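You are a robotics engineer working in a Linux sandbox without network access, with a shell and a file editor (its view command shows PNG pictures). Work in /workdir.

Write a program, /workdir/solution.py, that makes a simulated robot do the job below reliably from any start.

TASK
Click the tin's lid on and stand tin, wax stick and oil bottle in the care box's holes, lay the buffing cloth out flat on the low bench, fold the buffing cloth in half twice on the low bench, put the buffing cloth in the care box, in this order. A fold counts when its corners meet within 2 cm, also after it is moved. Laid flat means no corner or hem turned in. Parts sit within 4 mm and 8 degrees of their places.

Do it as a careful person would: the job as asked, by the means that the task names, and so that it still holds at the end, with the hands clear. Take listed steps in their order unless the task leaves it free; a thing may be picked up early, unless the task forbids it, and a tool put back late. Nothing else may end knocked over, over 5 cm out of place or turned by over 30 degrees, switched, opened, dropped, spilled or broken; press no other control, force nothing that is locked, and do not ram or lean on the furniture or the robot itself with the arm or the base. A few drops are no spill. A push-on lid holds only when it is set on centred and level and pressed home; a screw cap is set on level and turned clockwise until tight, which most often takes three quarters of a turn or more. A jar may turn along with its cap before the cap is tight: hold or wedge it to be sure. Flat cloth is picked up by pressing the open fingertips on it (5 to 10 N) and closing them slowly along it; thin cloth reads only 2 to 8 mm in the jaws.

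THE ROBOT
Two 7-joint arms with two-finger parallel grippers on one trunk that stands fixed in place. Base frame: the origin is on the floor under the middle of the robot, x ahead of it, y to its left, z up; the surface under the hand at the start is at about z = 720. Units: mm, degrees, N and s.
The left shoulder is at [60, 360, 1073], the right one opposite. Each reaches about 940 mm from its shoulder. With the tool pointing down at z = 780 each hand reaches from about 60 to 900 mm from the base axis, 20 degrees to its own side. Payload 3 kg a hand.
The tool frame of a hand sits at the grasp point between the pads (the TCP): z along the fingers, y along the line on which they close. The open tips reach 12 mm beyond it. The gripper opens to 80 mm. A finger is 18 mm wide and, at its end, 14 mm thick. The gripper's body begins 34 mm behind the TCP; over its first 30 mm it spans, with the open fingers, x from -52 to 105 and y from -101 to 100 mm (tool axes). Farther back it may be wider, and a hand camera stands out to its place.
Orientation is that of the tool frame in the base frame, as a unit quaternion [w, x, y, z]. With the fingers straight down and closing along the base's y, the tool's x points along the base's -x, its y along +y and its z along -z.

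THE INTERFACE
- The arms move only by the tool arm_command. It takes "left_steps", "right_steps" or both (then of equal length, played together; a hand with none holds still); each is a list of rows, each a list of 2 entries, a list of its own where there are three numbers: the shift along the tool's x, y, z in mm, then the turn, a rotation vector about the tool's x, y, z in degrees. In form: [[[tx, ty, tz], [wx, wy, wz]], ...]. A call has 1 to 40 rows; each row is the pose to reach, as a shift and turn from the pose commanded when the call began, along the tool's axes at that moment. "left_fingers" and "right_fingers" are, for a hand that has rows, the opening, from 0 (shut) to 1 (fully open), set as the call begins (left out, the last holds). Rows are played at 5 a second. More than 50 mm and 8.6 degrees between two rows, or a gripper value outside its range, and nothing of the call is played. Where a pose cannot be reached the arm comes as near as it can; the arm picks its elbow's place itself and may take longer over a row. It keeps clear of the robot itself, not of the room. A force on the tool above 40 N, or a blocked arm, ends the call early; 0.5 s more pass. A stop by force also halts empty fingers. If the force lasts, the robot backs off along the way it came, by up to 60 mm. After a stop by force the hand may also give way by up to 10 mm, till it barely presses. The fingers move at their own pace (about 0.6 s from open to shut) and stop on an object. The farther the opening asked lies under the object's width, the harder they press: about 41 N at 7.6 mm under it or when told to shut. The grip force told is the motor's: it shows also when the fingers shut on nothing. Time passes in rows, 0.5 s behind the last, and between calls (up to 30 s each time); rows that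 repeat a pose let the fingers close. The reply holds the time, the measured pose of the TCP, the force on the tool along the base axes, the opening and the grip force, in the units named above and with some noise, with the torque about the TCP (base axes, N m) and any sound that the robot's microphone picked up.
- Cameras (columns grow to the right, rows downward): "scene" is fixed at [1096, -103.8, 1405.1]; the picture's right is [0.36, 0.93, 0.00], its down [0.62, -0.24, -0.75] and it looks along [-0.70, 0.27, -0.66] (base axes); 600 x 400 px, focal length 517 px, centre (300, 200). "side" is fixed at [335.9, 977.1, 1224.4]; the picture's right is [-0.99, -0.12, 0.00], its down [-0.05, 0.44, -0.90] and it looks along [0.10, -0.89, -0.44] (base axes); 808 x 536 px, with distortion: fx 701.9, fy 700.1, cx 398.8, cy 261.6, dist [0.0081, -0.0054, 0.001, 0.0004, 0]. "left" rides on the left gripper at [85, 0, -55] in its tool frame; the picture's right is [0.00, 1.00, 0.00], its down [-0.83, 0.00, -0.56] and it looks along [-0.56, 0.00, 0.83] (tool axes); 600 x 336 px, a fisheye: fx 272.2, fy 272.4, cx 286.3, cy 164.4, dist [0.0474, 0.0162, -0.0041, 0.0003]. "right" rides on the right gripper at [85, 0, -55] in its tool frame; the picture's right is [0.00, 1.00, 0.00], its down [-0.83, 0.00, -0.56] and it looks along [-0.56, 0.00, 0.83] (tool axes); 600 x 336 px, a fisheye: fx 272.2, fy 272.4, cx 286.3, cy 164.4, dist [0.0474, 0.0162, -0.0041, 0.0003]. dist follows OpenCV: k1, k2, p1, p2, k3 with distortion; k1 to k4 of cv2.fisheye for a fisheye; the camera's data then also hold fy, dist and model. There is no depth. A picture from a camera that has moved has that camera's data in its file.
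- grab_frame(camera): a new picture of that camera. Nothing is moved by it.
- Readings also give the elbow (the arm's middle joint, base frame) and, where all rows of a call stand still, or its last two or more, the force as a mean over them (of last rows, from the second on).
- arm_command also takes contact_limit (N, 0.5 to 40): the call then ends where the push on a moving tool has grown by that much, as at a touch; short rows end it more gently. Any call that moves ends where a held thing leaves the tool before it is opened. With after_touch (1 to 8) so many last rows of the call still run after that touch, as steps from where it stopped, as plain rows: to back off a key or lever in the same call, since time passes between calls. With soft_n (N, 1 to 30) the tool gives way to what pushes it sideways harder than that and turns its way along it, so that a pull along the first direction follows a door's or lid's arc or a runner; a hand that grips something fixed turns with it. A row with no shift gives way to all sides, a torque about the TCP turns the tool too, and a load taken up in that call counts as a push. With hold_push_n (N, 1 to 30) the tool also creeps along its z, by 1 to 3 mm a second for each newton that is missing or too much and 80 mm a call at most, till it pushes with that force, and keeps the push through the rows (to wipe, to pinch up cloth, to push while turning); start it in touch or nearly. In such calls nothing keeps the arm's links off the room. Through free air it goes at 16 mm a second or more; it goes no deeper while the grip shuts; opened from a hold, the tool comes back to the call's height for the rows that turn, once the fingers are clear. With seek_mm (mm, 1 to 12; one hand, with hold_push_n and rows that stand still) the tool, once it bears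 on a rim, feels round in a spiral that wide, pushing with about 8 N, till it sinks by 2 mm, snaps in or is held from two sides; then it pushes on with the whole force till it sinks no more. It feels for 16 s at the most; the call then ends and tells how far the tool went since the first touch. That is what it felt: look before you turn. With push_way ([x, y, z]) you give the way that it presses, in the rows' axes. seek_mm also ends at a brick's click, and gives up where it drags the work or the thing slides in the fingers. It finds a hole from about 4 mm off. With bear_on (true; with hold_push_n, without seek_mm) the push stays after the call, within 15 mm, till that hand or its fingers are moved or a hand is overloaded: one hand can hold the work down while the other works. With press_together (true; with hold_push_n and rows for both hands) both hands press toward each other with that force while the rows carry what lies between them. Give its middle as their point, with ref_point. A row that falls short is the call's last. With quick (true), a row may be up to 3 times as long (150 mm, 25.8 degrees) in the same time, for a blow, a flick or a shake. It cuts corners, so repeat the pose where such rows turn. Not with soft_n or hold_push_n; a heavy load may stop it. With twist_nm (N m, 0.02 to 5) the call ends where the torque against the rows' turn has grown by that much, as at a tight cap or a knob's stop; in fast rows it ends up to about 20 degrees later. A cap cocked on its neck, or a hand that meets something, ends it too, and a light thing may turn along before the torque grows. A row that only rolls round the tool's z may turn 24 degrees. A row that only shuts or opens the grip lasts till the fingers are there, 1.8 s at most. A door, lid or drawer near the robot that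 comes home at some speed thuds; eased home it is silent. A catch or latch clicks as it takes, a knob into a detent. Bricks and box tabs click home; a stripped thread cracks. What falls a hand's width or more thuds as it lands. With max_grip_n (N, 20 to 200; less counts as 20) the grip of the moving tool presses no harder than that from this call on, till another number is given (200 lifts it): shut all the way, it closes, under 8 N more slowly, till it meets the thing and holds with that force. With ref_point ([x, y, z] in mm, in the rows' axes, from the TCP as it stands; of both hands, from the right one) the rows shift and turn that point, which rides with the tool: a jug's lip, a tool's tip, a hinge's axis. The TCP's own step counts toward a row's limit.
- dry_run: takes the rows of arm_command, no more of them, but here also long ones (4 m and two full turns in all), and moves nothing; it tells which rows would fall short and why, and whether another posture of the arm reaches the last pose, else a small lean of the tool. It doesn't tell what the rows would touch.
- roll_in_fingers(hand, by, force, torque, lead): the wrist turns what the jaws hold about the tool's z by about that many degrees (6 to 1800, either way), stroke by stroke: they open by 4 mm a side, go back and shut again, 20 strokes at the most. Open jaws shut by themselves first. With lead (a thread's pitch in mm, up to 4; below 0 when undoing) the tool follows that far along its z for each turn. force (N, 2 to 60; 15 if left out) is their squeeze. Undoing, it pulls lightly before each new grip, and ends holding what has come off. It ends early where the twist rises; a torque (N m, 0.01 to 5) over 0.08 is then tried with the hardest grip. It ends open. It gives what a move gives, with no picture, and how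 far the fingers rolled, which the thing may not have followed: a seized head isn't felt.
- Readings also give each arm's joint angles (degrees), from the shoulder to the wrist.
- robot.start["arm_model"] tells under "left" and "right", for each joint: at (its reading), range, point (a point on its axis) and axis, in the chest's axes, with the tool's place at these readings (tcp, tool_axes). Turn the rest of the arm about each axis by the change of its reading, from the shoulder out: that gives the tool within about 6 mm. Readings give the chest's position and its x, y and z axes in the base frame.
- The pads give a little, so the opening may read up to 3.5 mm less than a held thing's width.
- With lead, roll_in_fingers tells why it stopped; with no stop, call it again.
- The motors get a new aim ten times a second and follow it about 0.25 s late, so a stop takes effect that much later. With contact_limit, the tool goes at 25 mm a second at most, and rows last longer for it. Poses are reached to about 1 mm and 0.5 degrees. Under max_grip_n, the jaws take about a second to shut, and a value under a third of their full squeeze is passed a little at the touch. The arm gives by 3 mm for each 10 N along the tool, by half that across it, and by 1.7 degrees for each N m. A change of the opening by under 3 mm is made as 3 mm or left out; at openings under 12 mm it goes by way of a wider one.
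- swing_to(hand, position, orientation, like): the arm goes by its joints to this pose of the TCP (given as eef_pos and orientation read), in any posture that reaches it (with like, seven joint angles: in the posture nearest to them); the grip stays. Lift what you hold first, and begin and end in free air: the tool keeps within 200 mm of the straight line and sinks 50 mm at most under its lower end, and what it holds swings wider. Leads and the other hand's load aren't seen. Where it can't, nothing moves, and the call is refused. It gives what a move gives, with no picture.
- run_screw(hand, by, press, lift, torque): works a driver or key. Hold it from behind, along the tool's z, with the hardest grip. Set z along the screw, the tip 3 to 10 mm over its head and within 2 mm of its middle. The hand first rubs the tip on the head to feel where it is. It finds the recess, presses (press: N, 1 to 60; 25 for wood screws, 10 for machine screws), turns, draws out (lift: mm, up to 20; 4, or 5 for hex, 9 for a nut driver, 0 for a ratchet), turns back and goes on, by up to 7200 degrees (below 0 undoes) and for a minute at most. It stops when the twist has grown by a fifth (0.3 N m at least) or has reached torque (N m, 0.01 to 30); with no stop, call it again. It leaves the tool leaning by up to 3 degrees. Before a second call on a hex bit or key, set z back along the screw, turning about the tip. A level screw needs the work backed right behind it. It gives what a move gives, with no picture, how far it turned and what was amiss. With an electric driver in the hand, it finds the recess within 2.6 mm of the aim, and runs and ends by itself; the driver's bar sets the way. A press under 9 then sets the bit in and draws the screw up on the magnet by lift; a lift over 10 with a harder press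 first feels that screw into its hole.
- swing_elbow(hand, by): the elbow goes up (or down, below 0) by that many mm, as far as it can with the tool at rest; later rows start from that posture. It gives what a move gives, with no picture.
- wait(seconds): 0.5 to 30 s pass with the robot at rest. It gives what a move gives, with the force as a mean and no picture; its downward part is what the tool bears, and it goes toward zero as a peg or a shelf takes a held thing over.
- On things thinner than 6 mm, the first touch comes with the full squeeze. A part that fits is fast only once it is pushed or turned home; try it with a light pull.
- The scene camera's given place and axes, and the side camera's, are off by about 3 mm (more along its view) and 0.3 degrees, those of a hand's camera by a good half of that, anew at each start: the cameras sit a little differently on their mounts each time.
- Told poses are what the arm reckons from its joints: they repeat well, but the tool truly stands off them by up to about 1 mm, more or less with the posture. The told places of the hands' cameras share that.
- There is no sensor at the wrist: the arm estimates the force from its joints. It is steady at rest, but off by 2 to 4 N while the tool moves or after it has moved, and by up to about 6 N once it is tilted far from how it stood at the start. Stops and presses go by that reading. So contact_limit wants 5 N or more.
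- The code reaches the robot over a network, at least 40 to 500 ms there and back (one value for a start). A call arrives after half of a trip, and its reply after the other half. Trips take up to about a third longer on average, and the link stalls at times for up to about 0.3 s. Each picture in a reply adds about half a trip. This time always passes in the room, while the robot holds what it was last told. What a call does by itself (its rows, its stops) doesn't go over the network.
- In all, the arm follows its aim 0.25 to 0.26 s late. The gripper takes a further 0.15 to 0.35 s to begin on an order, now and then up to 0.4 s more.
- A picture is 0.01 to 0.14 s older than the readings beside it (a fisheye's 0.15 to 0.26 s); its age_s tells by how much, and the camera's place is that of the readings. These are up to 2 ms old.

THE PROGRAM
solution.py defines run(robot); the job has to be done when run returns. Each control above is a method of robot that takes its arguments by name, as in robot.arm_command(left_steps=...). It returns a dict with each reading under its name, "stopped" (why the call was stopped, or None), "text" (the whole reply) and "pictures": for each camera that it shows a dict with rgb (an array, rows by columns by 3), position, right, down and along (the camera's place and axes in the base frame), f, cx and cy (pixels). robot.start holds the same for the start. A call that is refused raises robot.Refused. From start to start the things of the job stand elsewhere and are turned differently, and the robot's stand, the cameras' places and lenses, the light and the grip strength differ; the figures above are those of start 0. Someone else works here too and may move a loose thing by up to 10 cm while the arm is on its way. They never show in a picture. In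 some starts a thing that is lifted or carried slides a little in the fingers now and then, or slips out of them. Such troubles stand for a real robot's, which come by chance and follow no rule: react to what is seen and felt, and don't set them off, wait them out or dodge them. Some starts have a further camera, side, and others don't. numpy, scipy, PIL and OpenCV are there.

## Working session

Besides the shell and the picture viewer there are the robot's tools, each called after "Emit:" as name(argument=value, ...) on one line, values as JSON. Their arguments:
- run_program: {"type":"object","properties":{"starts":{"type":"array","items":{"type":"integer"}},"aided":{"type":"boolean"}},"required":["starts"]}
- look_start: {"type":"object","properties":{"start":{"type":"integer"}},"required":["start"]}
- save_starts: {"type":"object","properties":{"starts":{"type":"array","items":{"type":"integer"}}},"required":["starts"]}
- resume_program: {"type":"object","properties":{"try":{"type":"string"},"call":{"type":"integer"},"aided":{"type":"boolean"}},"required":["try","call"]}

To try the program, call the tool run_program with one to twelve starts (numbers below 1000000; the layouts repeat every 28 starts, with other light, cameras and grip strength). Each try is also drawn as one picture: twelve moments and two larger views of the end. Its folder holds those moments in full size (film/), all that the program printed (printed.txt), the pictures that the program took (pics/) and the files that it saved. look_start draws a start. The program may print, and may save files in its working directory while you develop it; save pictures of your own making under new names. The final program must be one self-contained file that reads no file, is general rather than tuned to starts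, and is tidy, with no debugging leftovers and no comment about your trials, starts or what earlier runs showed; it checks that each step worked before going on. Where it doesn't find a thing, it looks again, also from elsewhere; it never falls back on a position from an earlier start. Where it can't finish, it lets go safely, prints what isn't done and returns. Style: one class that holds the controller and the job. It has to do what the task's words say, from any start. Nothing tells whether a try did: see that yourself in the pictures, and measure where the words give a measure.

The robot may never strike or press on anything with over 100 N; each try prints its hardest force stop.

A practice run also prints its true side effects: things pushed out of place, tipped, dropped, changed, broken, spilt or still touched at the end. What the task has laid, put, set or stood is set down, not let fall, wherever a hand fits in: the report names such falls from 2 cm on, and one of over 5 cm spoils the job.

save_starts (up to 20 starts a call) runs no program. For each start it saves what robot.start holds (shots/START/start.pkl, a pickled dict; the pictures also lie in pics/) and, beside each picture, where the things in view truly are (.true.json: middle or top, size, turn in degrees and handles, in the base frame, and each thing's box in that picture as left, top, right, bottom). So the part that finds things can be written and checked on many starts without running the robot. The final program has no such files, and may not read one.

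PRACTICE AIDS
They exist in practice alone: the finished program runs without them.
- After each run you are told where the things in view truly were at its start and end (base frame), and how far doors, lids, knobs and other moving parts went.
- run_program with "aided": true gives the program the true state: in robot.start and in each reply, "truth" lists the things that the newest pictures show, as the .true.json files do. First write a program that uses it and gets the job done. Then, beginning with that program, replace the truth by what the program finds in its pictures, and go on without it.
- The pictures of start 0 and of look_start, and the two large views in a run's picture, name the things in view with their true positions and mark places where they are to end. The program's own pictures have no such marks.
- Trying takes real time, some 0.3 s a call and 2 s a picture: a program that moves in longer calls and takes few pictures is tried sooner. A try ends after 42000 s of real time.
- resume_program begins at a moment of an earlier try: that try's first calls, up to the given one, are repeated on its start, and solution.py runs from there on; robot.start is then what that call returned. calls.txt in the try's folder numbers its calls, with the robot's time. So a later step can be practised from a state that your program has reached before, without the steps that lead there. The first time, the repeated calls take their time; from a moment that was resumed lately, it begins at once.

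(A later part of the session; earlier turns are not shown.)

View /workdir/dev/m.png

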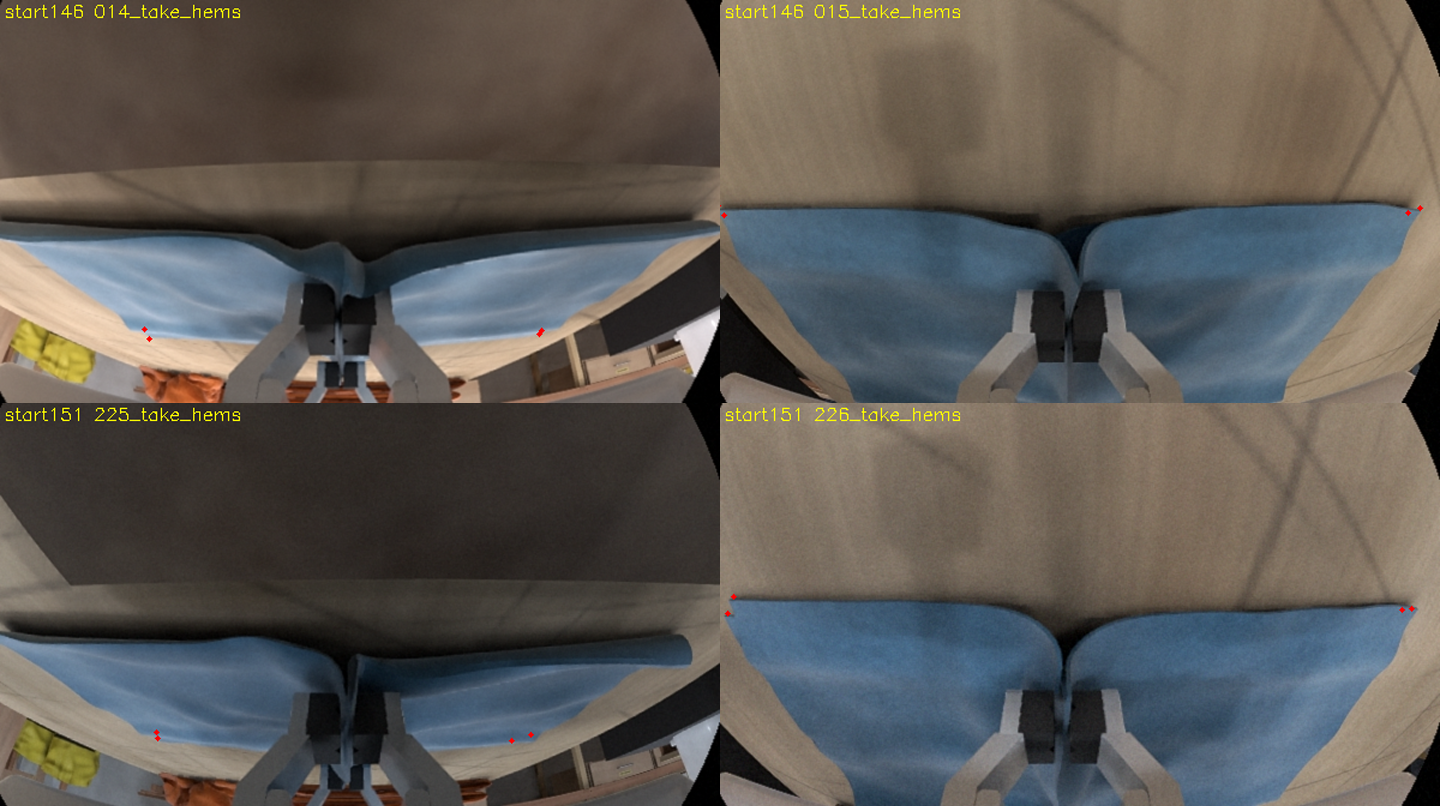

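```bash
cd /workdir; wc -l src/*.py dev/*.py; cat src/a_head.py src/h_cloth.py
```

```text
    40 src/a_head.py
     4 src/b_colours.py
    56 src/c_geom.py
    54 src/c_geom2.py
   247 src/d_see.py
    67 src/e_sheet.py
   156 src/f_ctl.py
   340 src/g_rigid.py
   378 src/h_cloth.py
    33 src/i_job.py
    37 src/z_dev.py
    16 dev/apex.py
    69 dev/base0.py
   116 dev/base1.py
    11 dev/boxtrack.py
    42 dev/c1.py
    45 dev/c2.py
    41 dev/c3.py
    46 dev/c4.py
    17 dev/cam.py
    21 dev/crop.py
   236 dev/d_see_old.py
    48 dev/e1.py
    13 dev/e2.py
    39 dev/e3.py
    11 dev/e4.py
    20 dev/e5.py
    19 dev/e6.py
    13 dev/e7.py
    14 dev/e8.py
    10 dev/e9.py
     9 dev/f3.py
    36 dev/fake.py
    86 dev/fake2.py
    35 dev/fake3.py
    14 dev/hang.py
    17 dev/k2.py
    14 dev/k3.py
    40 dev/k4.py
    58 dev/kin.py
    16 dev/known.py
    25 dev/lib.py
    64 dev/main.py
    14 dev/mont.py
    18 dev/pin.py
    15 dev/presses.py
    21 dev/r1.py
     6 dev/rawm.py
    12 dev/sheets.py
    23 dev/show.py
    32 dev/state.py
    22 dev/summ.py
    21 dev/t1.py
    20 dev/t2.py
    56 dev/t3.py
    24 dev/t4.py
    19 dev/t_load.py
    19 dev/t_spot.py
    26 dev/train.py
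     8 dev/v1.py
    15 dev/v2.py
    28 dev/v3.py
    26 dev/v4.py
     7 dev/v5.py
    12 dev/w1.py
    17 dev/w2.py
  3134 total
"""Packs a wood care box: lid on the tin; tin, wax stick and oil bottle into their holes;
the buffing cloth laid flat, folded twice and put in. Units: mm, degrees, N; base frame."""
from functools import lru_cache
from types import SimpleNamespace

import cv2
import numpy as np
from scipy.optimize import minimize
from scipy.spatial.transform import Rotation

UP = np.array([0.0, 0.0, 1.0])
SHOULDER = {'left': np.array([60.0, 360.0]), 'right': np.array([60.0, -360.0])}
CAMERA_AT = np.array([85.0, 0.0, -55.0])
CAMERA_ALONG = np.array([-0.5616, 0.0, 0.8275])

# Heights of the bench, the board and the parts of the box.
BENCH, BOARD, FLOOR, INSERT, RIM = 720.0, 737.0, 743.0, 761.0, 777.0

# Holes in the box's own frame: x, y and half the width.
HOLES = {'tin': (-65.5, 116.0, 27.8), 'stick': (9.8, 116.0, 11.3), 'bottle': (72.0, 116.0, 19.4)}

# Outlines from the middle of the foot to the middle of the top: radius, height and colour up to there.
PROFILES = {
    'lid': [(27.5, 0, 'green'), (27.5, 11, 'green'), (0, 12, 'green')],
    'bottle': [(18, 0, 'glass'), (18, 18, 'glass'), (18, 53, 'grey'), (18, 65, 'glass'), (15, 72, 'glass'),
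               (9.5, 77, 'glass'), (9.5, 92, 'cap'), (0, 92, 'cap')],
    'open tin': [(26, 0, 'mirror'), (26, 3, 'grey'), (26, 22, 'green'), (26, 34, 'grey'), (24, 34, 'grey'),
                 (0, 34, 'polish')],
    'tin': [(26, 0, 'mirror'), (26, 3, 'grey'), (26, 22, 'green'), (26, 26, 'grey'), (27.5, 26, 'green'),
            (27.5, 37, 'green'), (0, 38, 'green')],
    'stick': [(10, 0, 'wax'), (10, 23, 'wax'), (10, 50, 'grey'), (10, 57, 'wax'), (7.5, 62, 'wax'), (0, 62, 'wax')],
}
TELLTALES = {'lid': ('green',), 'bottle': ('glass',), 'open tin': ('polish', 'green'), 'tin': ('green',),
             'stick': ('wax',)}

# How high over a thing's foot the grasp point goes.
GRIP_HEIGHT = {'lid': 15, 'bottle': 65, 'open tin': 26, 'tin': 41, 'stick': 54}

# Side of the square cloth, how far inside a hem the middle of a pinching finger goes, and how much a pinch gathers.
CLOTH, INSET, PLEAT = 350.0, 14.0, 40.0

    # ---------------------------------------------------------------- handling the cloth

    def free_edge(self):
        """The y from which on the cloth lies well clear of the board."""
        return max(self.in_box(x, 270, 0)[1] for x in (-135, 135)) + 22

    def see_cloth(self):
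        """The outline of the cloth on the bench, from high above."""
        self.unwind('left')
        pictures = []
        for spots in (((20, 440), (110, 360)), ((0, 50), (230, 200), (150, 650))):
            pictures += [self.overlook(self.bench + (x, y, 0), 470) for x, y in spots]
            try:
                return cloth_outline(pictures, self.bench + (130, 350, 0), 600, 2)
            except RuntimeError:
                self.park('right')
        raise RuntimeError('the cloth was not found')

    def holds_cloth(self, hand):
        return 1 < self.opening(hand) < 25

    @staticmethod
    def reaching(hand, point, side, least=0):
        """A hand at a point with its camera to one side, leaning no more than its reach asks.
        Low down it leans only so that both fingertips stay level."""
        toward = azimuth(point[:2] - SHOULDER[hand]) + (180 if extension(hand, (point, tool(side))) < 400 else 0)
        level = side + 180 if least else toward + wrap(side - toward, 180)
        toward = level + wrap(toward - level) * np.clip((point[2] - 765) / 60, 0, 1)
        for lean in range(least, 25 if point[2] < 765 else 80, 2):
            pose = point, tool(side, lean, toward)
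            if (228 if point[2] < RIM else 255) < extension(hand, pose) < 703:
                break
        return pose

    def line(self, right, span, along=90):
        """Both hands with the cloth between them, the left one so far from the right toward an azimuth."""
        return {'right': self.reaching('right', right, along + 180, 18 if span < 200 else 0),
                'left': self.reaching('left', right + span * heading(along), along)}

    def lifted(self, hands, by):
        return {hand: raised(self.aim[hand], by) for hand in hands}

    def press_on(self, poses, width):
        """Sets the fingertips on the cloth, and presses lightly."""
        self.move({hand: raised(pose, 42) for hand, pose in poses.items()},
                  {hand: raised(pose, 3) for hand, pose in poses.items()}, step=30, fingers=dict.fromkeys(poses, width))
        self.stay(poses, 6, hold_push_n=8)

    def pinch(self, poses, width):
        """Presses the open fingertips on the cloth and shuts them; gives the hands that then hold nothing."""
        self.press_on(poses, width)
        if self.stay(poses, 2, 0, hold_push_n=8):
            self.stay(poses, 2, 0, hold_push_n=8)
        self.move(self.lifted(poses, 18), step=9, fingers=dict.fromkeys(poses, 0))
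        return [hand for hand in poses if not self.holds_cloth(hand)]

    def let_go(self, hands, width, press=False):
        """Opens the fingers and lifts them off. If they press meanwhile, they spread the pleat that they held."""
        if press:
            self.stay(hands, 4, hold_push_n=6)
        try:
            self.stay(hands, 2, width)
        except RuntimeError:
            self.move(self.lifted(hands, 8))
            self.stay(hands, 2, width)
        self.move(self.lifted(hands, 70), step=20)

    def hem_pose(self, hand, hem, along, inset, z, layers=1):
        """A hand's pose on a hem, which is given by the way into the cloth across it, the way along it, and its ends.
        With one end the hand is so far along from that, with two in the middle."""
        inward, onward, ends = hem
        point = np.mean(ends, 0) + along * onward * (len(ends) == 1) + inset * inward
        point[1] = max(point[1], self.free_edge() - 6)
        return self.reaching(hand, at(point, z), azimuth(-inward), 18 if layers > 1 and hand == 'right' else 0)

    def look_at_hems(self, hems, layers=1):
        """Hovers over the hems, and corrects their ends."""
        self.move({hand: raised(self.hem_pose(hand, hem, 25, INSET + 6, BENCH, layers), 108) for hand, hem in hems.items()},
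                  rest=2, fingers=dict.fromkeys(hems, 60))
        self.raise_elbows()
        for hand, (inward, onward, ends) in hems.items():
            picture = self.picture(hand)
            for k, end in enumerate(ends):
                ends[k] = corner(cloth_outline([picture], end, 75, 1), azimuth((2 * k - 1) * onward - inward)).point
                if np.linalg.norm(ends[k] - end) > 45:
                    raise RuntimeError('the cloth is no longer in its place')

    def take_hems(self, hems, layers=1, width=PLEAT, margin=8):
        """Pinches hems, closing along them."""
        hems, grips = dict(hems), {}
        for deeper in (0, 4, 8):
            self.look_at_hems(hems, layers)
            for hand, hem in hems.items():
                inset = INSET + deeper + (0 if layers == 1 else 8 if hand == 'left' else DEV.inset)
                grips[hand] = self.hem_pose(hand, hem, width / 2 + margin, inset, BENCH + 12 + 2 * layers, layers)
            missed = self.pinch({hand: grips[hand] for hand in hems}, width)
            for hand in hems if layers > 1 else ():  #D
                self.picture(hand)  #D
            hems = {hand: hems[hand] for hand in missed}
            if not hems:
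                return
            self.let_go(hems, width)
        raise RuntimeError('the cloth cannot be pinched')

    @staticmethod
    def side_hems(corners):
        across = unit(corners[1] - corners[0] + (corners[2] - corners[3] if len(corners) > 2 else 0))
        onward = np.cross(across, UP)
        return {'right': (across, onward, list(corners[::3])), 'left': (-across, onward, list(corners[1:3]))}

    def take_sides(self, corners, layers=1, width=PLEAT, margin=8):
        """Both hands pinch the cloth's sides: next to the near corners, or in the middle if all four are given.
        Tells how far apart they hold it, and toward which azimuth."""
        self.take_hems(self.side_hems(corners), layers, width, margin)
        tips = {hand: position + 6 * axes[:, 2] for hand, (position, axes) in self.aim.items()}
        return np.linalg.norm(tips['left'] - tips['right']), azimuth(tips['left'] - tips['right'])

    def lay(self, end, way, hang, span, along=90, travel=None, first=(), shake=False):
        """Lets the hanging cloth down so that it trails flat behind the hands, which go toward an azimuth till the right
        one is at the given end. They keep it taut: nearly level at first, and steeply at last."""
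        legs = []
        for t in np.linspace(1, 0, 7):
            point = end + t * (hang + 15) * UP - t * t * (travel or hang + 45) * heading(way)
            inward = heading(way) * np.sign((SHOULDER['right'] - point[:2]) @ heading(way)[:2])
            reach = np.interp(point[2], (760, 850, 950), (835, 885, 912))
            back = next((d for d in range(0, 400, 3)
                         if np.linalg.norm((point + d * inward)[:2] - SHOULDER['right']) < reach), 0)
            legs.append(self.line(point + back * inward, span, along))
        self.raise_elbows(['left'])
        if shake:
            self.move(*first, self.line(at((np.clip(self.farthest(800), 420, 520), end[1]), 1110), span), step=35)
            self.peek('before shake')  #D
            self.shake()
            self.peek('after shake')  #D
            first = ()
        self.move(*first, legs[0], step=35, rest=2)
        if not all(self.holds_cloth(hand) for hand in SHOULDER):
            raise RuntimeError('the cloth has slipped out')
        self.peek('hanging')  #D
        self.raise_elbows()
        self.move(*legs[1:], step=25)

    def shake(self):
        """Shakes the hanging cloth, so that what is turned in falls out."""
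        self.play({hand: [(position + (45 * k, 0, 0), axes) for k in (-2, 0, -2, 0, -2, -1, 0, 0, 0, 0)]
                   for hand, (position, axes) in self.aim.items()}, quick=True)

    def peek(self, note):  #D
        reply = self.robot.grab_frame(camera='scene'); DEV.n += 1; DEV.truth = reply.get('truth')  #D
        t = true('cloth'); log('    peek', DEV.n, note, t and np.array(t['own_corners']).astype(int).tolist())  #D

    def farthest(self, reach):
        """The right hand's greatest x along the free edge."""
        return SHOULDER['right'][0] + np.sqrt(max(reach ** 2 - (self.free_edge() + INSET - SHOULDER['right'][1]) ** 2, 0))

    def withdraw_right(self):
        position, axes = self.aim['right']
        apart = self.reaching('right', at(position - (0, 40, 0), max(position[2], 900)), azimuth(axes[:, 0]))
        away = at((430, min(self.bench[1] - 20, position[1])), 1020)
        left, turned = self.aim['left']
        aside = max(300 - np.linalg.norm((left - position)[:2]), 0) * unit(at(left - position, 0))
        self.move({'right': self.reaching('right', at(position, max(position[2], 890)), azimuth(axes[:, 0])),
                   'left': (at(left + aside, max(left[2], 890)), turned)}, {'right': apart}, {'right': (away, tool(260))})
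        self.unwind('right')

    def drop_cloth(self):
        """Lays down what the hands hold of the cloth, trailing from one of them. Tells where to take it up again."""
        self.stay(SHOULDER, 2)
        hand = next((hand for hand in ('right', 'left') if self.holds_cloth(hand)), None)
        if hand is None or max(position[2] for position, _ in self.aim.values()) < RIM + 20:
            self.let_go(list(SHOULDER), 60)
            position = self.aim[hand or 'right'][0]
        else:
            other = 'left' if hand == 'right' else 'right'
            position = self.aim[hand][0]
            self.move({hand: self.reaching(hand, at(position, max(position[2], 980)), azimuth(self.aim[hand][1][:, 0])),
                       other: self.aim[other]}, fingers={other: 80})
            self.raise_elbows()
            if hand == 'right':
                self.move({'left': (at(SHOULDER['left'] + (400, 330), 1150), tool(120))})
            else:
                self.withdraw_right()
            y = self.free_edge() + (40 if hand == 'right' else 170)
            position = at((self.near_end(400)[0], y), BENCH + 40)
            far = self.farthest(880) - 30
            self.move(*({hand: self.reaching(hand, at((x, y), z), 270 if hand == 'right' else 90)}
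                        for x, z in ((far - 60, 1170), (far, 1080), (position[0] + 60, 920), position[::2])), step=35)
            self.let_go([hand], 60)
        self.withdraw_right()
        return position + 140 * heading(35) if hand else None

    # ---------------------------------------------------------------- laying the cloth flat

    def hang_up(self, outline, handle):
        """The left hand takes the cloth by its edge, as near to a point as it can, and holds it up."""
        poses = []
        if outline[:, 1].min() < self.bench[1] + 200:
            self.park('right')
        for end in sorted(outline[::6], key=lambda point: np.linalg.norm((point - handle)[:2])):
            near = outline[np.linalg.norm(outline - end, axis=1) < 25]
            inward = np.cross(at(np.linalg.svd(near[:, :2] - near[:, :2].mean(0))[2][0], 0), UP)
            if cv2.pointPolygonTest(outline[:, :2].astype(np.float32), (end + 10 * inward)[:2].tolist(), False) < 0:
                inward = -inward
            point = at(end + 18 * inward, terrain(self.box, end + 18 * inward) + 15)
            x, y, _ = point - self.bench
            if x > -160 and y < 690 and 330 < np.linalg.norm(point[:2] - SHOULDER['left']) < 770:
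                poses.append((point, tool(120 + wrap(azimuth(inward) - 120, 180))))
        pose = next(filter(None, (self.choose('left', None, poses[k:k + 4], 50, poses[k][0][2] - 15)
                                  for k in range(0, len(poses), 4))), None)
        if pose is None:
            raise RuntimeError('the left hand cannot get at the cloth')
        log('    handle', handle[:2].round(), 'taken', pose[0][:2].round())  #D
        self.move({'left': (at(pose[0], 900), pose[1])})
        if self.pinch({'left': pose}, PLEAT):
            raise RuntimeError('the cloth was missed')
        top = at((480, min(self.bench[1] + 470, 360)), 1400)
        self.move({'left': raised(self.aim['left'], 150)},
                  {'left': (top, tool(90)), 'right': self.facing(at(top, 1080), 80, 370)}, rest=2, fingers={'right': 80})
        self.raise_elbows(['left'])

    @staticmethod
    def facing(point, way, distance):
        """The pose from which the right camera looks level at a point."""
        axes = tool(way + 180, 56, way)
        return point - axes @ (distance * CAMERA_ALONG + CAMERA_AT), axes

    def catch_lowest_corner(self):
        """The right hand takes the lowest tip of the hanging cloth, which is a corner; tells how low it hung."""
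        top, picture = self.aim['left'][0], self.picture('right')
        sight = lowest_sight(picture)
        tip = picture['position'] + sight * np.linalg.norm((top - picture['position'])[:2]) / np.linalg.norm(sight[:2])
        lift = np.clip(985 - tip[2], -120, 60)
        self.move({'left': raised(self.aim['left'], lift), 'right': self.facing(tip + lift * UP, 95, 270)}, rest=2)
        tip = tip + lift * UP
        for _ in range(3):
            pictures = [self.look('right', self.facing(tip, way, 270)) for way in (95, 45, 70)]
            origins, sights = np.array([p['position'] for p in pictures]), np.array([lowest_sight(p) for p in pictures])
            tip, miss = meeting(origins, sights)
            tip[2] = (origins + sights * np.einsum('ij,ij->i', tip - origins, sights)[:, None])[:, 2].min()
            log('    tip', tip.round(), 'miss %.1f' % miss)  #D
            if np.linalg.norm((tip - top)[:2]) > 160 or tip[2] < 900:
                break
            grip, axes = tip + 13 * UP + 3 * heading(80), tool(260, 90, 80)
            self.move({'right': (grip - 110 * heading(80), axes)}, {'right': (grip, axes)}, step=30)
            self.stay(['right'], 3, 0)
            if self.holds_cloth('right'):
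                return np.linalg.norm(self.aim['left'][0] - grip)
            self.move({'right': (grip - 130 * heading(80), axes)}, fingers={'right': 80})
        raise RuntimeError('the lowest corner of the cloth was not caught')

    def near_end(self, hang):
        """Where the right hand ends when it lays cloth toward the robot: as far out as its reach allows."""
        x = np.clip(self.farthest(912) - hang - 45, self.bench[0] - 135, 480)
        return np.array([x, self.free_edge() + INSET, BENCH + 17])

    def take_next_corner(self, length):
        """Lays the cloth down between both hands, so that a second corner points outward, and takes that."""
        span = length - 15
        along = 90 - np.degrees(np.arccos(min(375 / span, 1)))
        self.lay(self.near_end(330) + 25 * UP, 180, 300, span, along, travel=370)
        self.let_go(['left'], 80)
        held = at(self.aim['right'][0], BENCH + 2)
        middle = held + 200 * heading(along) + 200 * heading(along - 90)
        outline = cloth_outline([self.look('left', self.viewpoint(middle, 420, 90, 20))], middle, 300, 2)
        apex = corner(outline, along - 110)
        log('    apex', apex.point.round(), 'from held %.0f' % np.linalg.norm(held - apex.point), 'length %.0f' % length)  #D
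        if not (170 if apex.clean else 230) < np.linalg.norm(held - apex.point) < 390:
            raise RuntimeError('no neighbouring corner came out')
        hem = unit(held - apex.point)
        self.take_hems({'left': (hem, np.cross(hem, UP), [apex.point])})

    def lay_outward(self):
        """Stretches the held hem and lets the cloth down away from the robot, so that its free corners lie near.
        The far part is left folded back widely, because a wide flap falls open again and a narrow one does not."""
        x = np.clip(self.farthest(835) - 275, self.bench[0] - 165, 420)
        start = np.array([x, self.free_edge() + INSET, BENCH + 362])
        self.move(self.lifted(SHOULDER, 90), self.line(at((450, start[1]), start[2]), 285), step=35, rest=1)
        self.move({'left': (self.aim['left'][0] + (0, 55, 0), self.aim['left'][1])}, step=5, contact_limit=5)
        span = self.aim['left'][0][1] - self.aim['right'][0][1] - 10
        log('    span %.0f' % span)  #D
        self.lay(start + (275, 0, -325), 0, 315, span, travel=290, shake=DEV.shake)
        self.let_go(list(SHOULDER), 60)

    def lay_inward(self):
        """Lets the cloth down toward the robot, so that it lies flat but for the held hem."""
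        hang, span = CLOTH - PLEAT - 8, CLOTH - 2 * INSET + 2
        self.lay(self.near_end(hang), 180, hang, span, first=[self.lifted(SHOULDER, 90)], shake=DEV.shake)
        self.let_go(list(SHOULDER), PLEAT, press=True)

    def smooth(self, corners):
        """Presses on the near corners and draws them out, which pulls the ridges out of the cloth."""
        hems = self.side_hems(corners[:2])
        self.look_at_hems(hems)
        poses = {hand: self.hem_pose(hand, hem, 14, 13, BENCH + 14) for hand, hem in hems.items()}
        point = poses['left'][0]
        if np.linalg.norm(point[:2] - SHOULDER['left']) < 490:
            poses['left'] = point + UP, tool(90, 14, azimuth(point[:2] - SHOULDER['left']))
        self.press_on(poses, 0)
        room = min(self.aim[hand][0][0] for hand in SHOULDER) - self.bench[0] + 180
        pull = np.clip(CLOTH + 8 - sides(corners)[1::2].min(), 0, max(room, 10))
        out = (CLOTH - np.linalg.norm(hems['left'][2][0] - hems['right'][2][0])) / 2 + 4
        log('    smooth pull %.0f out %.0f' % (pull, out))  #D
        self.move({hand: (self.aim[hand][0] - pull * onward - out * inward, self.aim[hand][1])
                   for hand, (inward, onward, _) in hems.items()}, step=6, rest=1, hold_push_n=6)
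        self.move(self.lifted(SHOULDER, 70), step=20)

    def flatten(self, handle=None):
        """Lays the cloth flat, and gives its corners."""
        done = []
        for _ in range(30):
            outline = self.see_cloth()
            corners, stray = quad(outline)
            log('  sheet area %.2f' % (area(outline) / CLOTH ** 2), sides(corners).round(), 'stray %.0f' % stray, done[-1:], dev_cloth())  #D
            if sides(corners).min() > 338 and stray < 9:
                return corners
            DEV.enough()  #D
            right, left = corner(outline, 225), corner(outline, 135)
            near = left.point - right.point
            try:
                if 'in' in done and len(done) < 5 and sides(corners).min() > 290 and stray < 25:
                    self.smooth(corners)
                    done.append('smooth')
                elif done in (['out'], ['out', 'miss']) and right.clean and left.clean and 334 < np.linalg.norm(near) < 360:
                    self.take_sides([right.point, left.point])
                    self.lay_inward()
                    done = ['out', 'in']
                else:
                    if 'in' in done:
                        handle = corners[2] + 140 * unit(corners[1] - corners[2])
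                    elif 'out' in done:
                        handle = left.point - 140 * unit(near) if left.clean else right.point + 140 * unit(near)
                    self.hang_up(outline, outline.mean(0) if handle is None else handle)
                    self.take_next_corner(self.catch_lowest_corner())
                    self.lay_outward()
                    done = ['out']
                self.withdraw_right()
            except RuntimeError as error:
                log('ERROR', error)  #D
                handle = self.drop_cloth()
                done = done + ['miss'] if handle is None else []
        raise RuntimeError('the cloth does not come to lie flat')

    # ---------------------------------------------------------------- folding the cloth and putting it in

    def lay_doubled(self, end, way, span, along, first, width):
        """Lays down cloth that hangs by its middle, and tips the crease over as the fingers open."""
        self.lay(end, way, (CLOTH - width) / 2, span, along, first=first)
        self.move({hand: (position + 0.7 * width * heading(way), axes) for hand, (position, axes) in self.aim.items()},
                  step=7, fingers=dict.fromkeys(SHOULDER, 30))
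        self.let_go(list(SHOULDER), 30)
        self.withdraw_right()

    def fold_once(self, corners):
        """Lifts the flat cloth by its middle line, and lays it down doubled, lengthwise away from the robot."""
        span, along = CLOTH - 2 * INSET + 2, self.take_sides(corners)[1]
        middle = (self.aim['left'][0] + self.aim['right'][0]) / 2
        first = [self.line(at(middle - span / 2 * heading(a), z), span, a)
                 for a, z in ((along, 830), (along, 935), (60, 935), (30, 935))]
        end = np.array([360, self.free_edge() + 22, BENCH + 21])
        self.lay_doubled(end, 270, span, 0, first, PLEAT)

    def fold_again(self, corners):
        """Lifts the halved cloth by its middle, and lays it down with the new crease toward the robot."""
        span, along = self.take_sides(corners, 2, DEV.w2)
        first = [self.line(at(self.aim['right'][0], z), span, along) for z in (830, 935)]
        self.lay_doubled(np.array([490, self.free_edge() + INSET + 5, BENCH + 25]), 180, span, 90, first, DEV.w2)

    def put_in_box(self, corners):
        """Takes the folded cloth next to its crease, and lets it down flat into the box."""
        span = self.take_sides(corners[:2], 4, DEV.w3, DEV.margin)[0]
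        hang, along = CLOTH / 2 - DEV.w3 - DEV.margin, azimuth(self.box.axes[:, 1])
        end = self.in_box(-57, -41 - span / 2, FLOOR + 24)
        first = [self.line(at(self.aim['right'][0] + (x, 0, 0), z), span) for x, z in ((50, 830), (80, 1005))]
        first.append(self.line(at(end + 150 * self.box.axes[:, 0], 1005), span, along))
        self.lay(end, along + 90, hang, span, along, travel=150, first=first)
        self.let_go(list(SHOULDER), DEV.w3, press=True)
        self.withdraw_right()
```

```bash
cd /workdir; cat src/c_geom.py src/c_geom2.py src/e_sheet.py src/f_ctl.py
```

```text
def unit(v):
    return np.asarray(v, float) / np.linalg.norm(v)


def turn(axis, degrees):
    return Rotation.from_rotvec(unit(axis) * degrees, degrees=True).as_matrix()


def heading(degrees):
    return np.array([np.cos(np.radians(degrees)), np.sin(np.radians(degrees)), 0.0])


def azimuth(v):
    return np.degrees(np.arctan2(v[1], v[0]))


def wrap(degrees, period=360):
    return (degrees + period / 2) % period - period / 2


def angle_between(a, b):
    return np.degrees(Rotation.from_matrix(a.T @ b).magnitude())


def at(xy, z):
    return np.array([xy[0], xy[1], z], float)


def tool(camera_side, lean=0.0, toward=None):
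    """Fingers down with the camera toward an azimuth; the tips then lean toward another (default: the same)."""
    down = np.column_stack([heading(camera_side), heading(camera_side - 90), -UP])
    return turn(heading((camera_side if toward is None else toward) - 90), lean) @ down


def project(picture, points):
    """Pixels (column, row) of points in a hand camera's fisheye picture."""
    axes = np.array([picture['right'], picture['down'], picture['along']], np.float32)
    c = (points - picture['position']).astype(np.float32) @ axes.T
    r = np.hypot(c[..., 0], c[..., 1]) + 1e-6
    t = np.arctan2(r, c[..., 2])
    k1, k2, k3, k4 = (float(k) for k in picture['dist'])
    t2 = t * t
    s = t * (1 + t2 * (k1 + t2 * (k2 + t2 * (k3 + t2 * k4)))) / r
    return np.stack([picture['cx'] + picture['f'] * c[..., 0] * s, picture['cy'] + picture['fy'] * c[..., 1] * s], -1)


def sample(image, pixels):
    return cv2.remap(image, pixels.astype(np.float32), None, cv2.INTER_LINEAR)


def grid(low, high, z, step):
    """Points of a level plane; rows run along x and columns along y."""
    x, y = np.meshgrid(np.arange(low[0], high[0], step), np.arange(low[1], high[1], step), indexing='ij')
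    return np.stack([x, y, np.full(x.shape, float(z))], -1)


def twist(hand, position, axes):
    """Splits a tool's turn into its lean (a rotation vector) and its camera's azimuth, unwound as the wrist needs."""
    normal = np.cross(-UP, axes[:, 2])
    lean = normal / max(np.linalg.norm(normal), 1e-9) * np.degrees(np.arccos(np.clip(-axes[2, 2], -1, 1)))
    side = azimuth(Rotation.from_rotvec(-lean, degrees=True).apply(axes[:, 0]))
    middle = wrist_middle(hand, position)
    return lean, middle + wrap(side - middle)


def wrist_middle(hand, position):
    """The camera's azimuth with the last joint in the middle of its range."""
    return azimuth(position[:2] - SHOULDER[hand]) + (135 if hand == 'left' else 225)


def extension(hand, pose):
    """How far the wrist stands from the shoulder; the arm works well from about 230 to 710 mm."""
    back = pose[0] - 207 * pose[1][:, 2] - at(SHOULDER[hand], 1073)
    along = back @ pose[1][:, 2]
    return np.hypot(along, np.linalg.norm(back - along * pose[1][:, 2]) - 88)


def at_ease(hand, pose):
    return 230 < extension(hand, pose) < 712 and abs(twist(hand, *pose)[1] - wrist_middle(hand, pose[0])) < 150


def rows_needed(hand, start, end, step, pace):
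    (lean0, side0), (lean1, side1) = twist(hand, *start), twist(hand, *end)
    degrees = np.linalg.norm(lean1 - lean0) + abs(side1 - side0)
    return max(1, int(np.ceil(max(np.linalg.norm(end[0] - start[0]) / step, degrees / pace))))


def between(hand, start, end, count):
    (lean0, side0), (lean1, side1) = twist(hand, *start), twist(hand, *end)
    return [(start[0] + t * (end[0] - start[0]),
             Rotation.from_rotvec(lean0 + t * (lean1 - lean0), degrees=True).as_matrix()
             @ tool(side0 + t * (side1 - side0))) for t in np.arange(1, count + 1) / count]


def raised(pose, by):
    return pose[0] + by * UP, pose[1]


def hand_gap(pose, opening, points):
    """The least distance between some points and the hand, which is taken as a few boxes."""
    half = opening / 2
    boxes = np.array([[(-23, 0, -100), (23, 101, -34)], [(-52, 0, -84), (-22, 17, -44)],
                      [(72, 0, -85), (112, 22, -47)], [(-55, 0, -280), (55, 55, -100)],
                      [(-9, half, -12), (9, half + 14, 12)], [(-11, half, -34), (11, half + 27, -12)]])
    local = (points - pose[0]) @ pose[1]
    local[:, 1] = abs(local[:, 1])
    beyond = np.maximum(np.maximum(boxes[:, :1] - local, local - boxes[:, 1:]), 0)
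    return np.linalg.norm(beyond, axis=2).min()


def largest_patch(mask):
    """The pixels (column, row) round the largest patch of a mask."""
    mask = cv2.morphologyEx(mask.astype(np.uint8), cv2.MORPH_OPEN, np.ones((3, 3), np.uint8))
    contours = cv2.findContours(mask, cv2.RETR_EXTERNAL, cv2.CHAIN_APPROX_NONE)[0]
    contour = max(contours, key=cv2.contourArea, default=None)
    if contour is None or cv2.contourArea(contour) < 300:
        raise RuntimeError('the cloth is not to be seen')
    return contour[:, 0]


def cloth_outline(pictures, middle, reach, step, z=BENCH + 2):
    """The outline of the cloth on a level plane, within some reach of a point."""
    plane = grid(middle[:2] - reach, middle[:2] + reach, z, step)
    votes = sum(sample(evidence(picture, 'cloth'), project(picture, plane)) for picture in pictures)
    columns, rows = largest_patch(votes > 0).T
    return plane[rows, columns]


def area(outline):
    return cv2.contourArea(outline[:, :2].astype(np.float32))


def corner(outline, toward):
    """The point of an outline that sticks out most toward an azimuth, and whether it is a clean right angle."""
    around = np.roll(outline, -np.argmax(outline @ heading(toward)), 0)
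    tip, hems, offsets = around[0], [], []
    for side in (around, around[::-1]):
        distance = np.linalg.norm(side - tip, axis=1)
        points = side[np.argmax(distance > 10):np.argmax(distance > 55)]
        if len(points) < 5:
            return SimpleNamespace(point=tip, clean=False)
        hem = unit(points[-3:].mean(0) - points[:3].mean(0))
        hems.append(hem)
        offsets.append(abs(np.cross(points - tip, hem)[:, 2]).max())
    log('    corner', tip[:2].round(), 'angle %.0f' % np.degrees(np.arccos(hems[0] @ hems[1])), np.round(offsets, 1))  #D
    return SimpleNamespace(point=tip, clean=abs(hems[0] @ hems[1]) < 0.3 and max(offsets) < 7)


def quad(outline):
    """The four corners of a sheet (near right, near left, far left, far right), and how far its hems stray."""
    yaw = wrap(cv2.minAreaRect(outline[:, :2].astype(np.float32))[2], 90)
    corners = np.array([outline[np.argmax(outline @ heading(yaw + side))] for side in (225, 135, 45, 315)])
    polygon = corners[:, :2].astype(np.float32)
    return corners, max(abs(cv2.pointPolygonTest(polygon, (float(x), float(y)), True)) for x, y, _ in outline[::3])


def sides(corners):
    """Lengths of the near, left, far and right sides."""
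    return np.linalg.norm(np.roll(corners, -1, 0) - corners, axis=1)


def lowest_sight(picture):
    """The line of sight to the lowest tip of the hanging cloth."""
    pixels = largest_patch(evidence(picture, 'cloth') > 0)
    matrix = np.array([[picture['f'], 0, picture['cx']], [0, picture['fy'], picture['cy']], [0, 0, 1]])
    flat = cv2.fisheye.undistortPoints(pixels[None].astype(float), matrix, np.array(picture['dist'], float))[0]
    sights = flat @ np.array([picture['right'], picture['down']]) + picture['along']
    return unit(sights[np.argmin(sights[:, 2] / np.hypot(sights[:, 0], sights[:, 1]))])


def meeting(origins, sights):
    """The point nearest to some lines, and how far it is off them."""
    across = np.eye(3) - np.einsum('ij,ik->ijk', sights, sights)
    point = np.linalg.solve(across.sum(0), np.einsum('ijk,ik->j', across, origins))
    return point, np.linalg.norm(np.einsum('ijk,ik->ij', across, point - origins), axis=1).max()


class CareBoxJob:
    """The controller of both arms, and the job."""

    def __init__(self, robot):
        self.robot = robot
        self.reading = robot.start
        self.aim = {hand: self.pose(hand) for hand in SHOULDER}
        self.white = {hand: bench_tint(robot.start['pictures'][hand]) for hand in SHOULDER}
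        self.camera_error = {hand: np.zeros(2) for hand in SHOULDER}
        self.box = None
        self.bench = None
        self.things = {}
        self.load = None
        self.sounds = ''
        self.lid_on = False

    # ---------------------------------------------------------------- arms and cameras

    def pose(self, hand):
        w, x, y, z = self.reading[hand + '_orientation']
        return np.array(self.reading[hand + '_eef_pos'], float), Rotation.from_quat([x, y, z, w]).as_matrix()

    def opening(self, hand):
        return self.reading[hand + '_opening']

    def rows(self, hand, path):
        position, axes = self.aim[hand]
        return [[((p - position) @ axes).tolist(), Rotation.from_matrix(axes.T @ a).as_rotvec(degrees=True).tolist()]
                for p, a in path]

    def play(self, paths, fingers=None, **options):
        """Plays a list of poses for each hand; tells whether a touch ended it. Any other stop is an error."""
        feeling = 'contact_limit' in options or 'hold_push_n' in options
        for first in range(0, len(next(iter(paths.values()))), 40):
            call = {hand + '_steps': self.rows(hand, path[first:first + 40]) for hand, path in paths.items()}
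            call.update({hand + '_fingers': width / 80 for hand, width in (fingers or {}).items()})
            self.reading = self.robot.arm_command(**call, **options)
            self.sounds += str(self.reading.get('heard') or '')
            stopped, short = self.reading['stopped'], any('out of reach' in key for key in self.reading)
            dev_call(self, paths, first, options)  #D
            for hand, path in paths.items():
                (position, axes), (goal, goal_axes) = self.pose(hand), path[first:first + 40][-1]
                if stopped or feeling or np.linalg.norm(position - goal) > 2:
                    self.aim[hand] = position, axes
                else:
                    self.aim[hand] = goal, goal_axes
            if stopped and 'left the tool' in stopped:
                self.load = None
            elif stopped and feeling:
                return True
            if stopped or short:
                raise RuntimeError(stopped or 'an arm fell short')
        return False

    def move(self, *legs, step=45, pace=8, rest=0, fingers=None, **options):
        """Goes straight through the legs, each of which gives a pose for one hand or both."""
        paths = {hand: [self.aim[hand]] for leg in legs for hand in leg}
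        for leg in legs:
            ends = {hand: leg.get(hand, path[-1]) for hand, path in paths.items()}
            count = max(rows_needed(hand, paths[hand][-1], end, step, pace) for hand, end in ends.items())
            for hand, end in ends.items():
                paths[hand] += between(hand, paths[hand][-1], end, count)
        return self.play({hand: path[1:] + path[-1:] * rest for hand, path in paths.items()}, fingers, **options)

    def stay(self, hands, rows, width=None, **options):
        fingers = None if width is None else {hand: width for hand in hands}
        return self.play({hand: [self.aim[hand]] * rows for hand in hands}, fingers, **options)

    def settle(self, hand, pose, **options):
        """Moves to a pose in free air and takes out what the arm misses it by."""
        self.move({hand: pose}, rest=2, **options)
        if np.linalg.norm(self.pose(hand)[0] - pose[0]) > 0.4:
            self.aim[hand] = self.pose(hand)
            self.move({hand: pose}, rest=1)

    def swing(self, hand, pose):
        """Goes through free air to a pose, and arrives with the elbow up."""
        reach = azimuth(pose[0][:2] - SHOULDER[hand])
        roll = twist(hand, *pose)[1] - 180 - reach
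        sign = 1 if hand == 'right' else -1
        x, y, z, w = Rotation.from_matrix(pose[1]).as_quat().tolist()
        self.reading = self.robot.swing_to(hand=hand, position=pose[0].tolist(), orientation=[w, x, y, z],
                                           like=[float(sign * reach), 20, 0, 110, 0, 60, float(-sign * roll)])
        dev_call(self, {hand: [pose]}, 0, {'swing': 1})  #D
        self.aim[hand] = self.pose(hand)
        if self.reading['stopped']:
            raise RuntimeError(self.reading['stopped'])

    def can_follow(self, hand, poses):
        if not all(at_ease(hand, pose) for pose in poses):
            return False
        path = [self.aim[hand]]
        for pose in poses:
            path += between(hand, path[-1], pose, min(rows_needed(hand, path[-1], pose, 200, 40), 39 // len(poses)))
        reply = self.robot.dry_run(**{hand + '_steps': self.rows(hand, path[1:])})
        dev_dry(self, hand, poses, reply)  #D
        return not any('fall short' in key for key in reply)

    def picture(self, hand):
        reply = self.robot.grab_frame(camera=hand)
        picture = dict(reply['pictures'][hand])
        across, down = self.camera_error[hand]
        picture['position'] = picture['position'] + across * picture['right'] + down * picture['down']
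        dev_picture(self, hand, picture, reply)  #D
        load = self.load if self.load and self.load.hand == hand else None
        return prepare(picture, self.white[hand], self.pose(hand), self.opening(hand), load)

    @staticmethod
    def viewpoint(target, distance, side=180, slant=0):
        """The pose from which a hand's camera looks at a point from above, or by a slant from its own side."""
        axes = tool(side, 34 - slant)
        return target - axes @ (distance * CAMERA_ALONG + CAMERA_AT), axes

    def look(self, hand, pose):
        self.move({hand: pose}, rest=2, fingers=None if self.load else {hand: 80})
        return self.picture(hand)

    def overlook(self, target, distance, side=90):
        """A picture of a point by the left camera, from as nearly above as the arm allows."""
        poses = [self.viewpoint(target, distance, side, slant) for slant in range(0, 60, 5)]
        picture = self.look('left', next((pose for pose in poses if extension('left', pose) < 680), poses[-1]))
        self.raise_elbows(['left'])
        return picture

    def rise(self, hand, z):
        position, axes = self.aim[hand]
        if position[2] < z - 1:
            away = position[:2] - SHOULDER[hand]
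            clear = SHOULDER[hand] + unit(away) * np.clip(np.linalg.norm(away), 400, 720)
            self.move({hand: (at(position, min(z, max(position[2], 830))), axes)}, {hand: (at(clear, z), axes)})

    def park(self, hand):
        place = at(SHOULDER[hand] + (440, 0), 1100)
        if np.linalg.norm(self.aim[hand][0] - place) > 10:
            self.rise(hand, 950)
            self.swing(hand, (place, tool(180)))

    def unwind(self, hand):
        """Brings an arm whose elbow has wandered back into a plain posture."""
        joints = self.reading[hand + '_joint angles']
        if max(abs(joints[2]), abs(joints[4])) > 25:
            self.rise(hand, 950)
            position, axes = self.aim[hand]
            away = SHOULDER[hand] + 540 * unit(position[:2] - SHOULDER[hand])
            self.swing(hand, (at(away, 1000), tool(150 if hand == 'left' else 260)))

    def raise_elbows(self, hands=tuple(SHOULDER)):
        """Lifts an elbow that has wandered sideways, with the tool at rest."""
        for hand in hands:
            joints = self.reading[hand + '_joint angles']
            if abs(joints[1]) > 12 and abs(joints[2]) > 30:
                self.reading = self.robot.swing_elbow(hand=hand, by=200)
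                dev_call(self, {hand: [self.aim[hand]]}, 0, {'elbow': 1})  #D
                self.aim[hand] = self.pose(hand)
```

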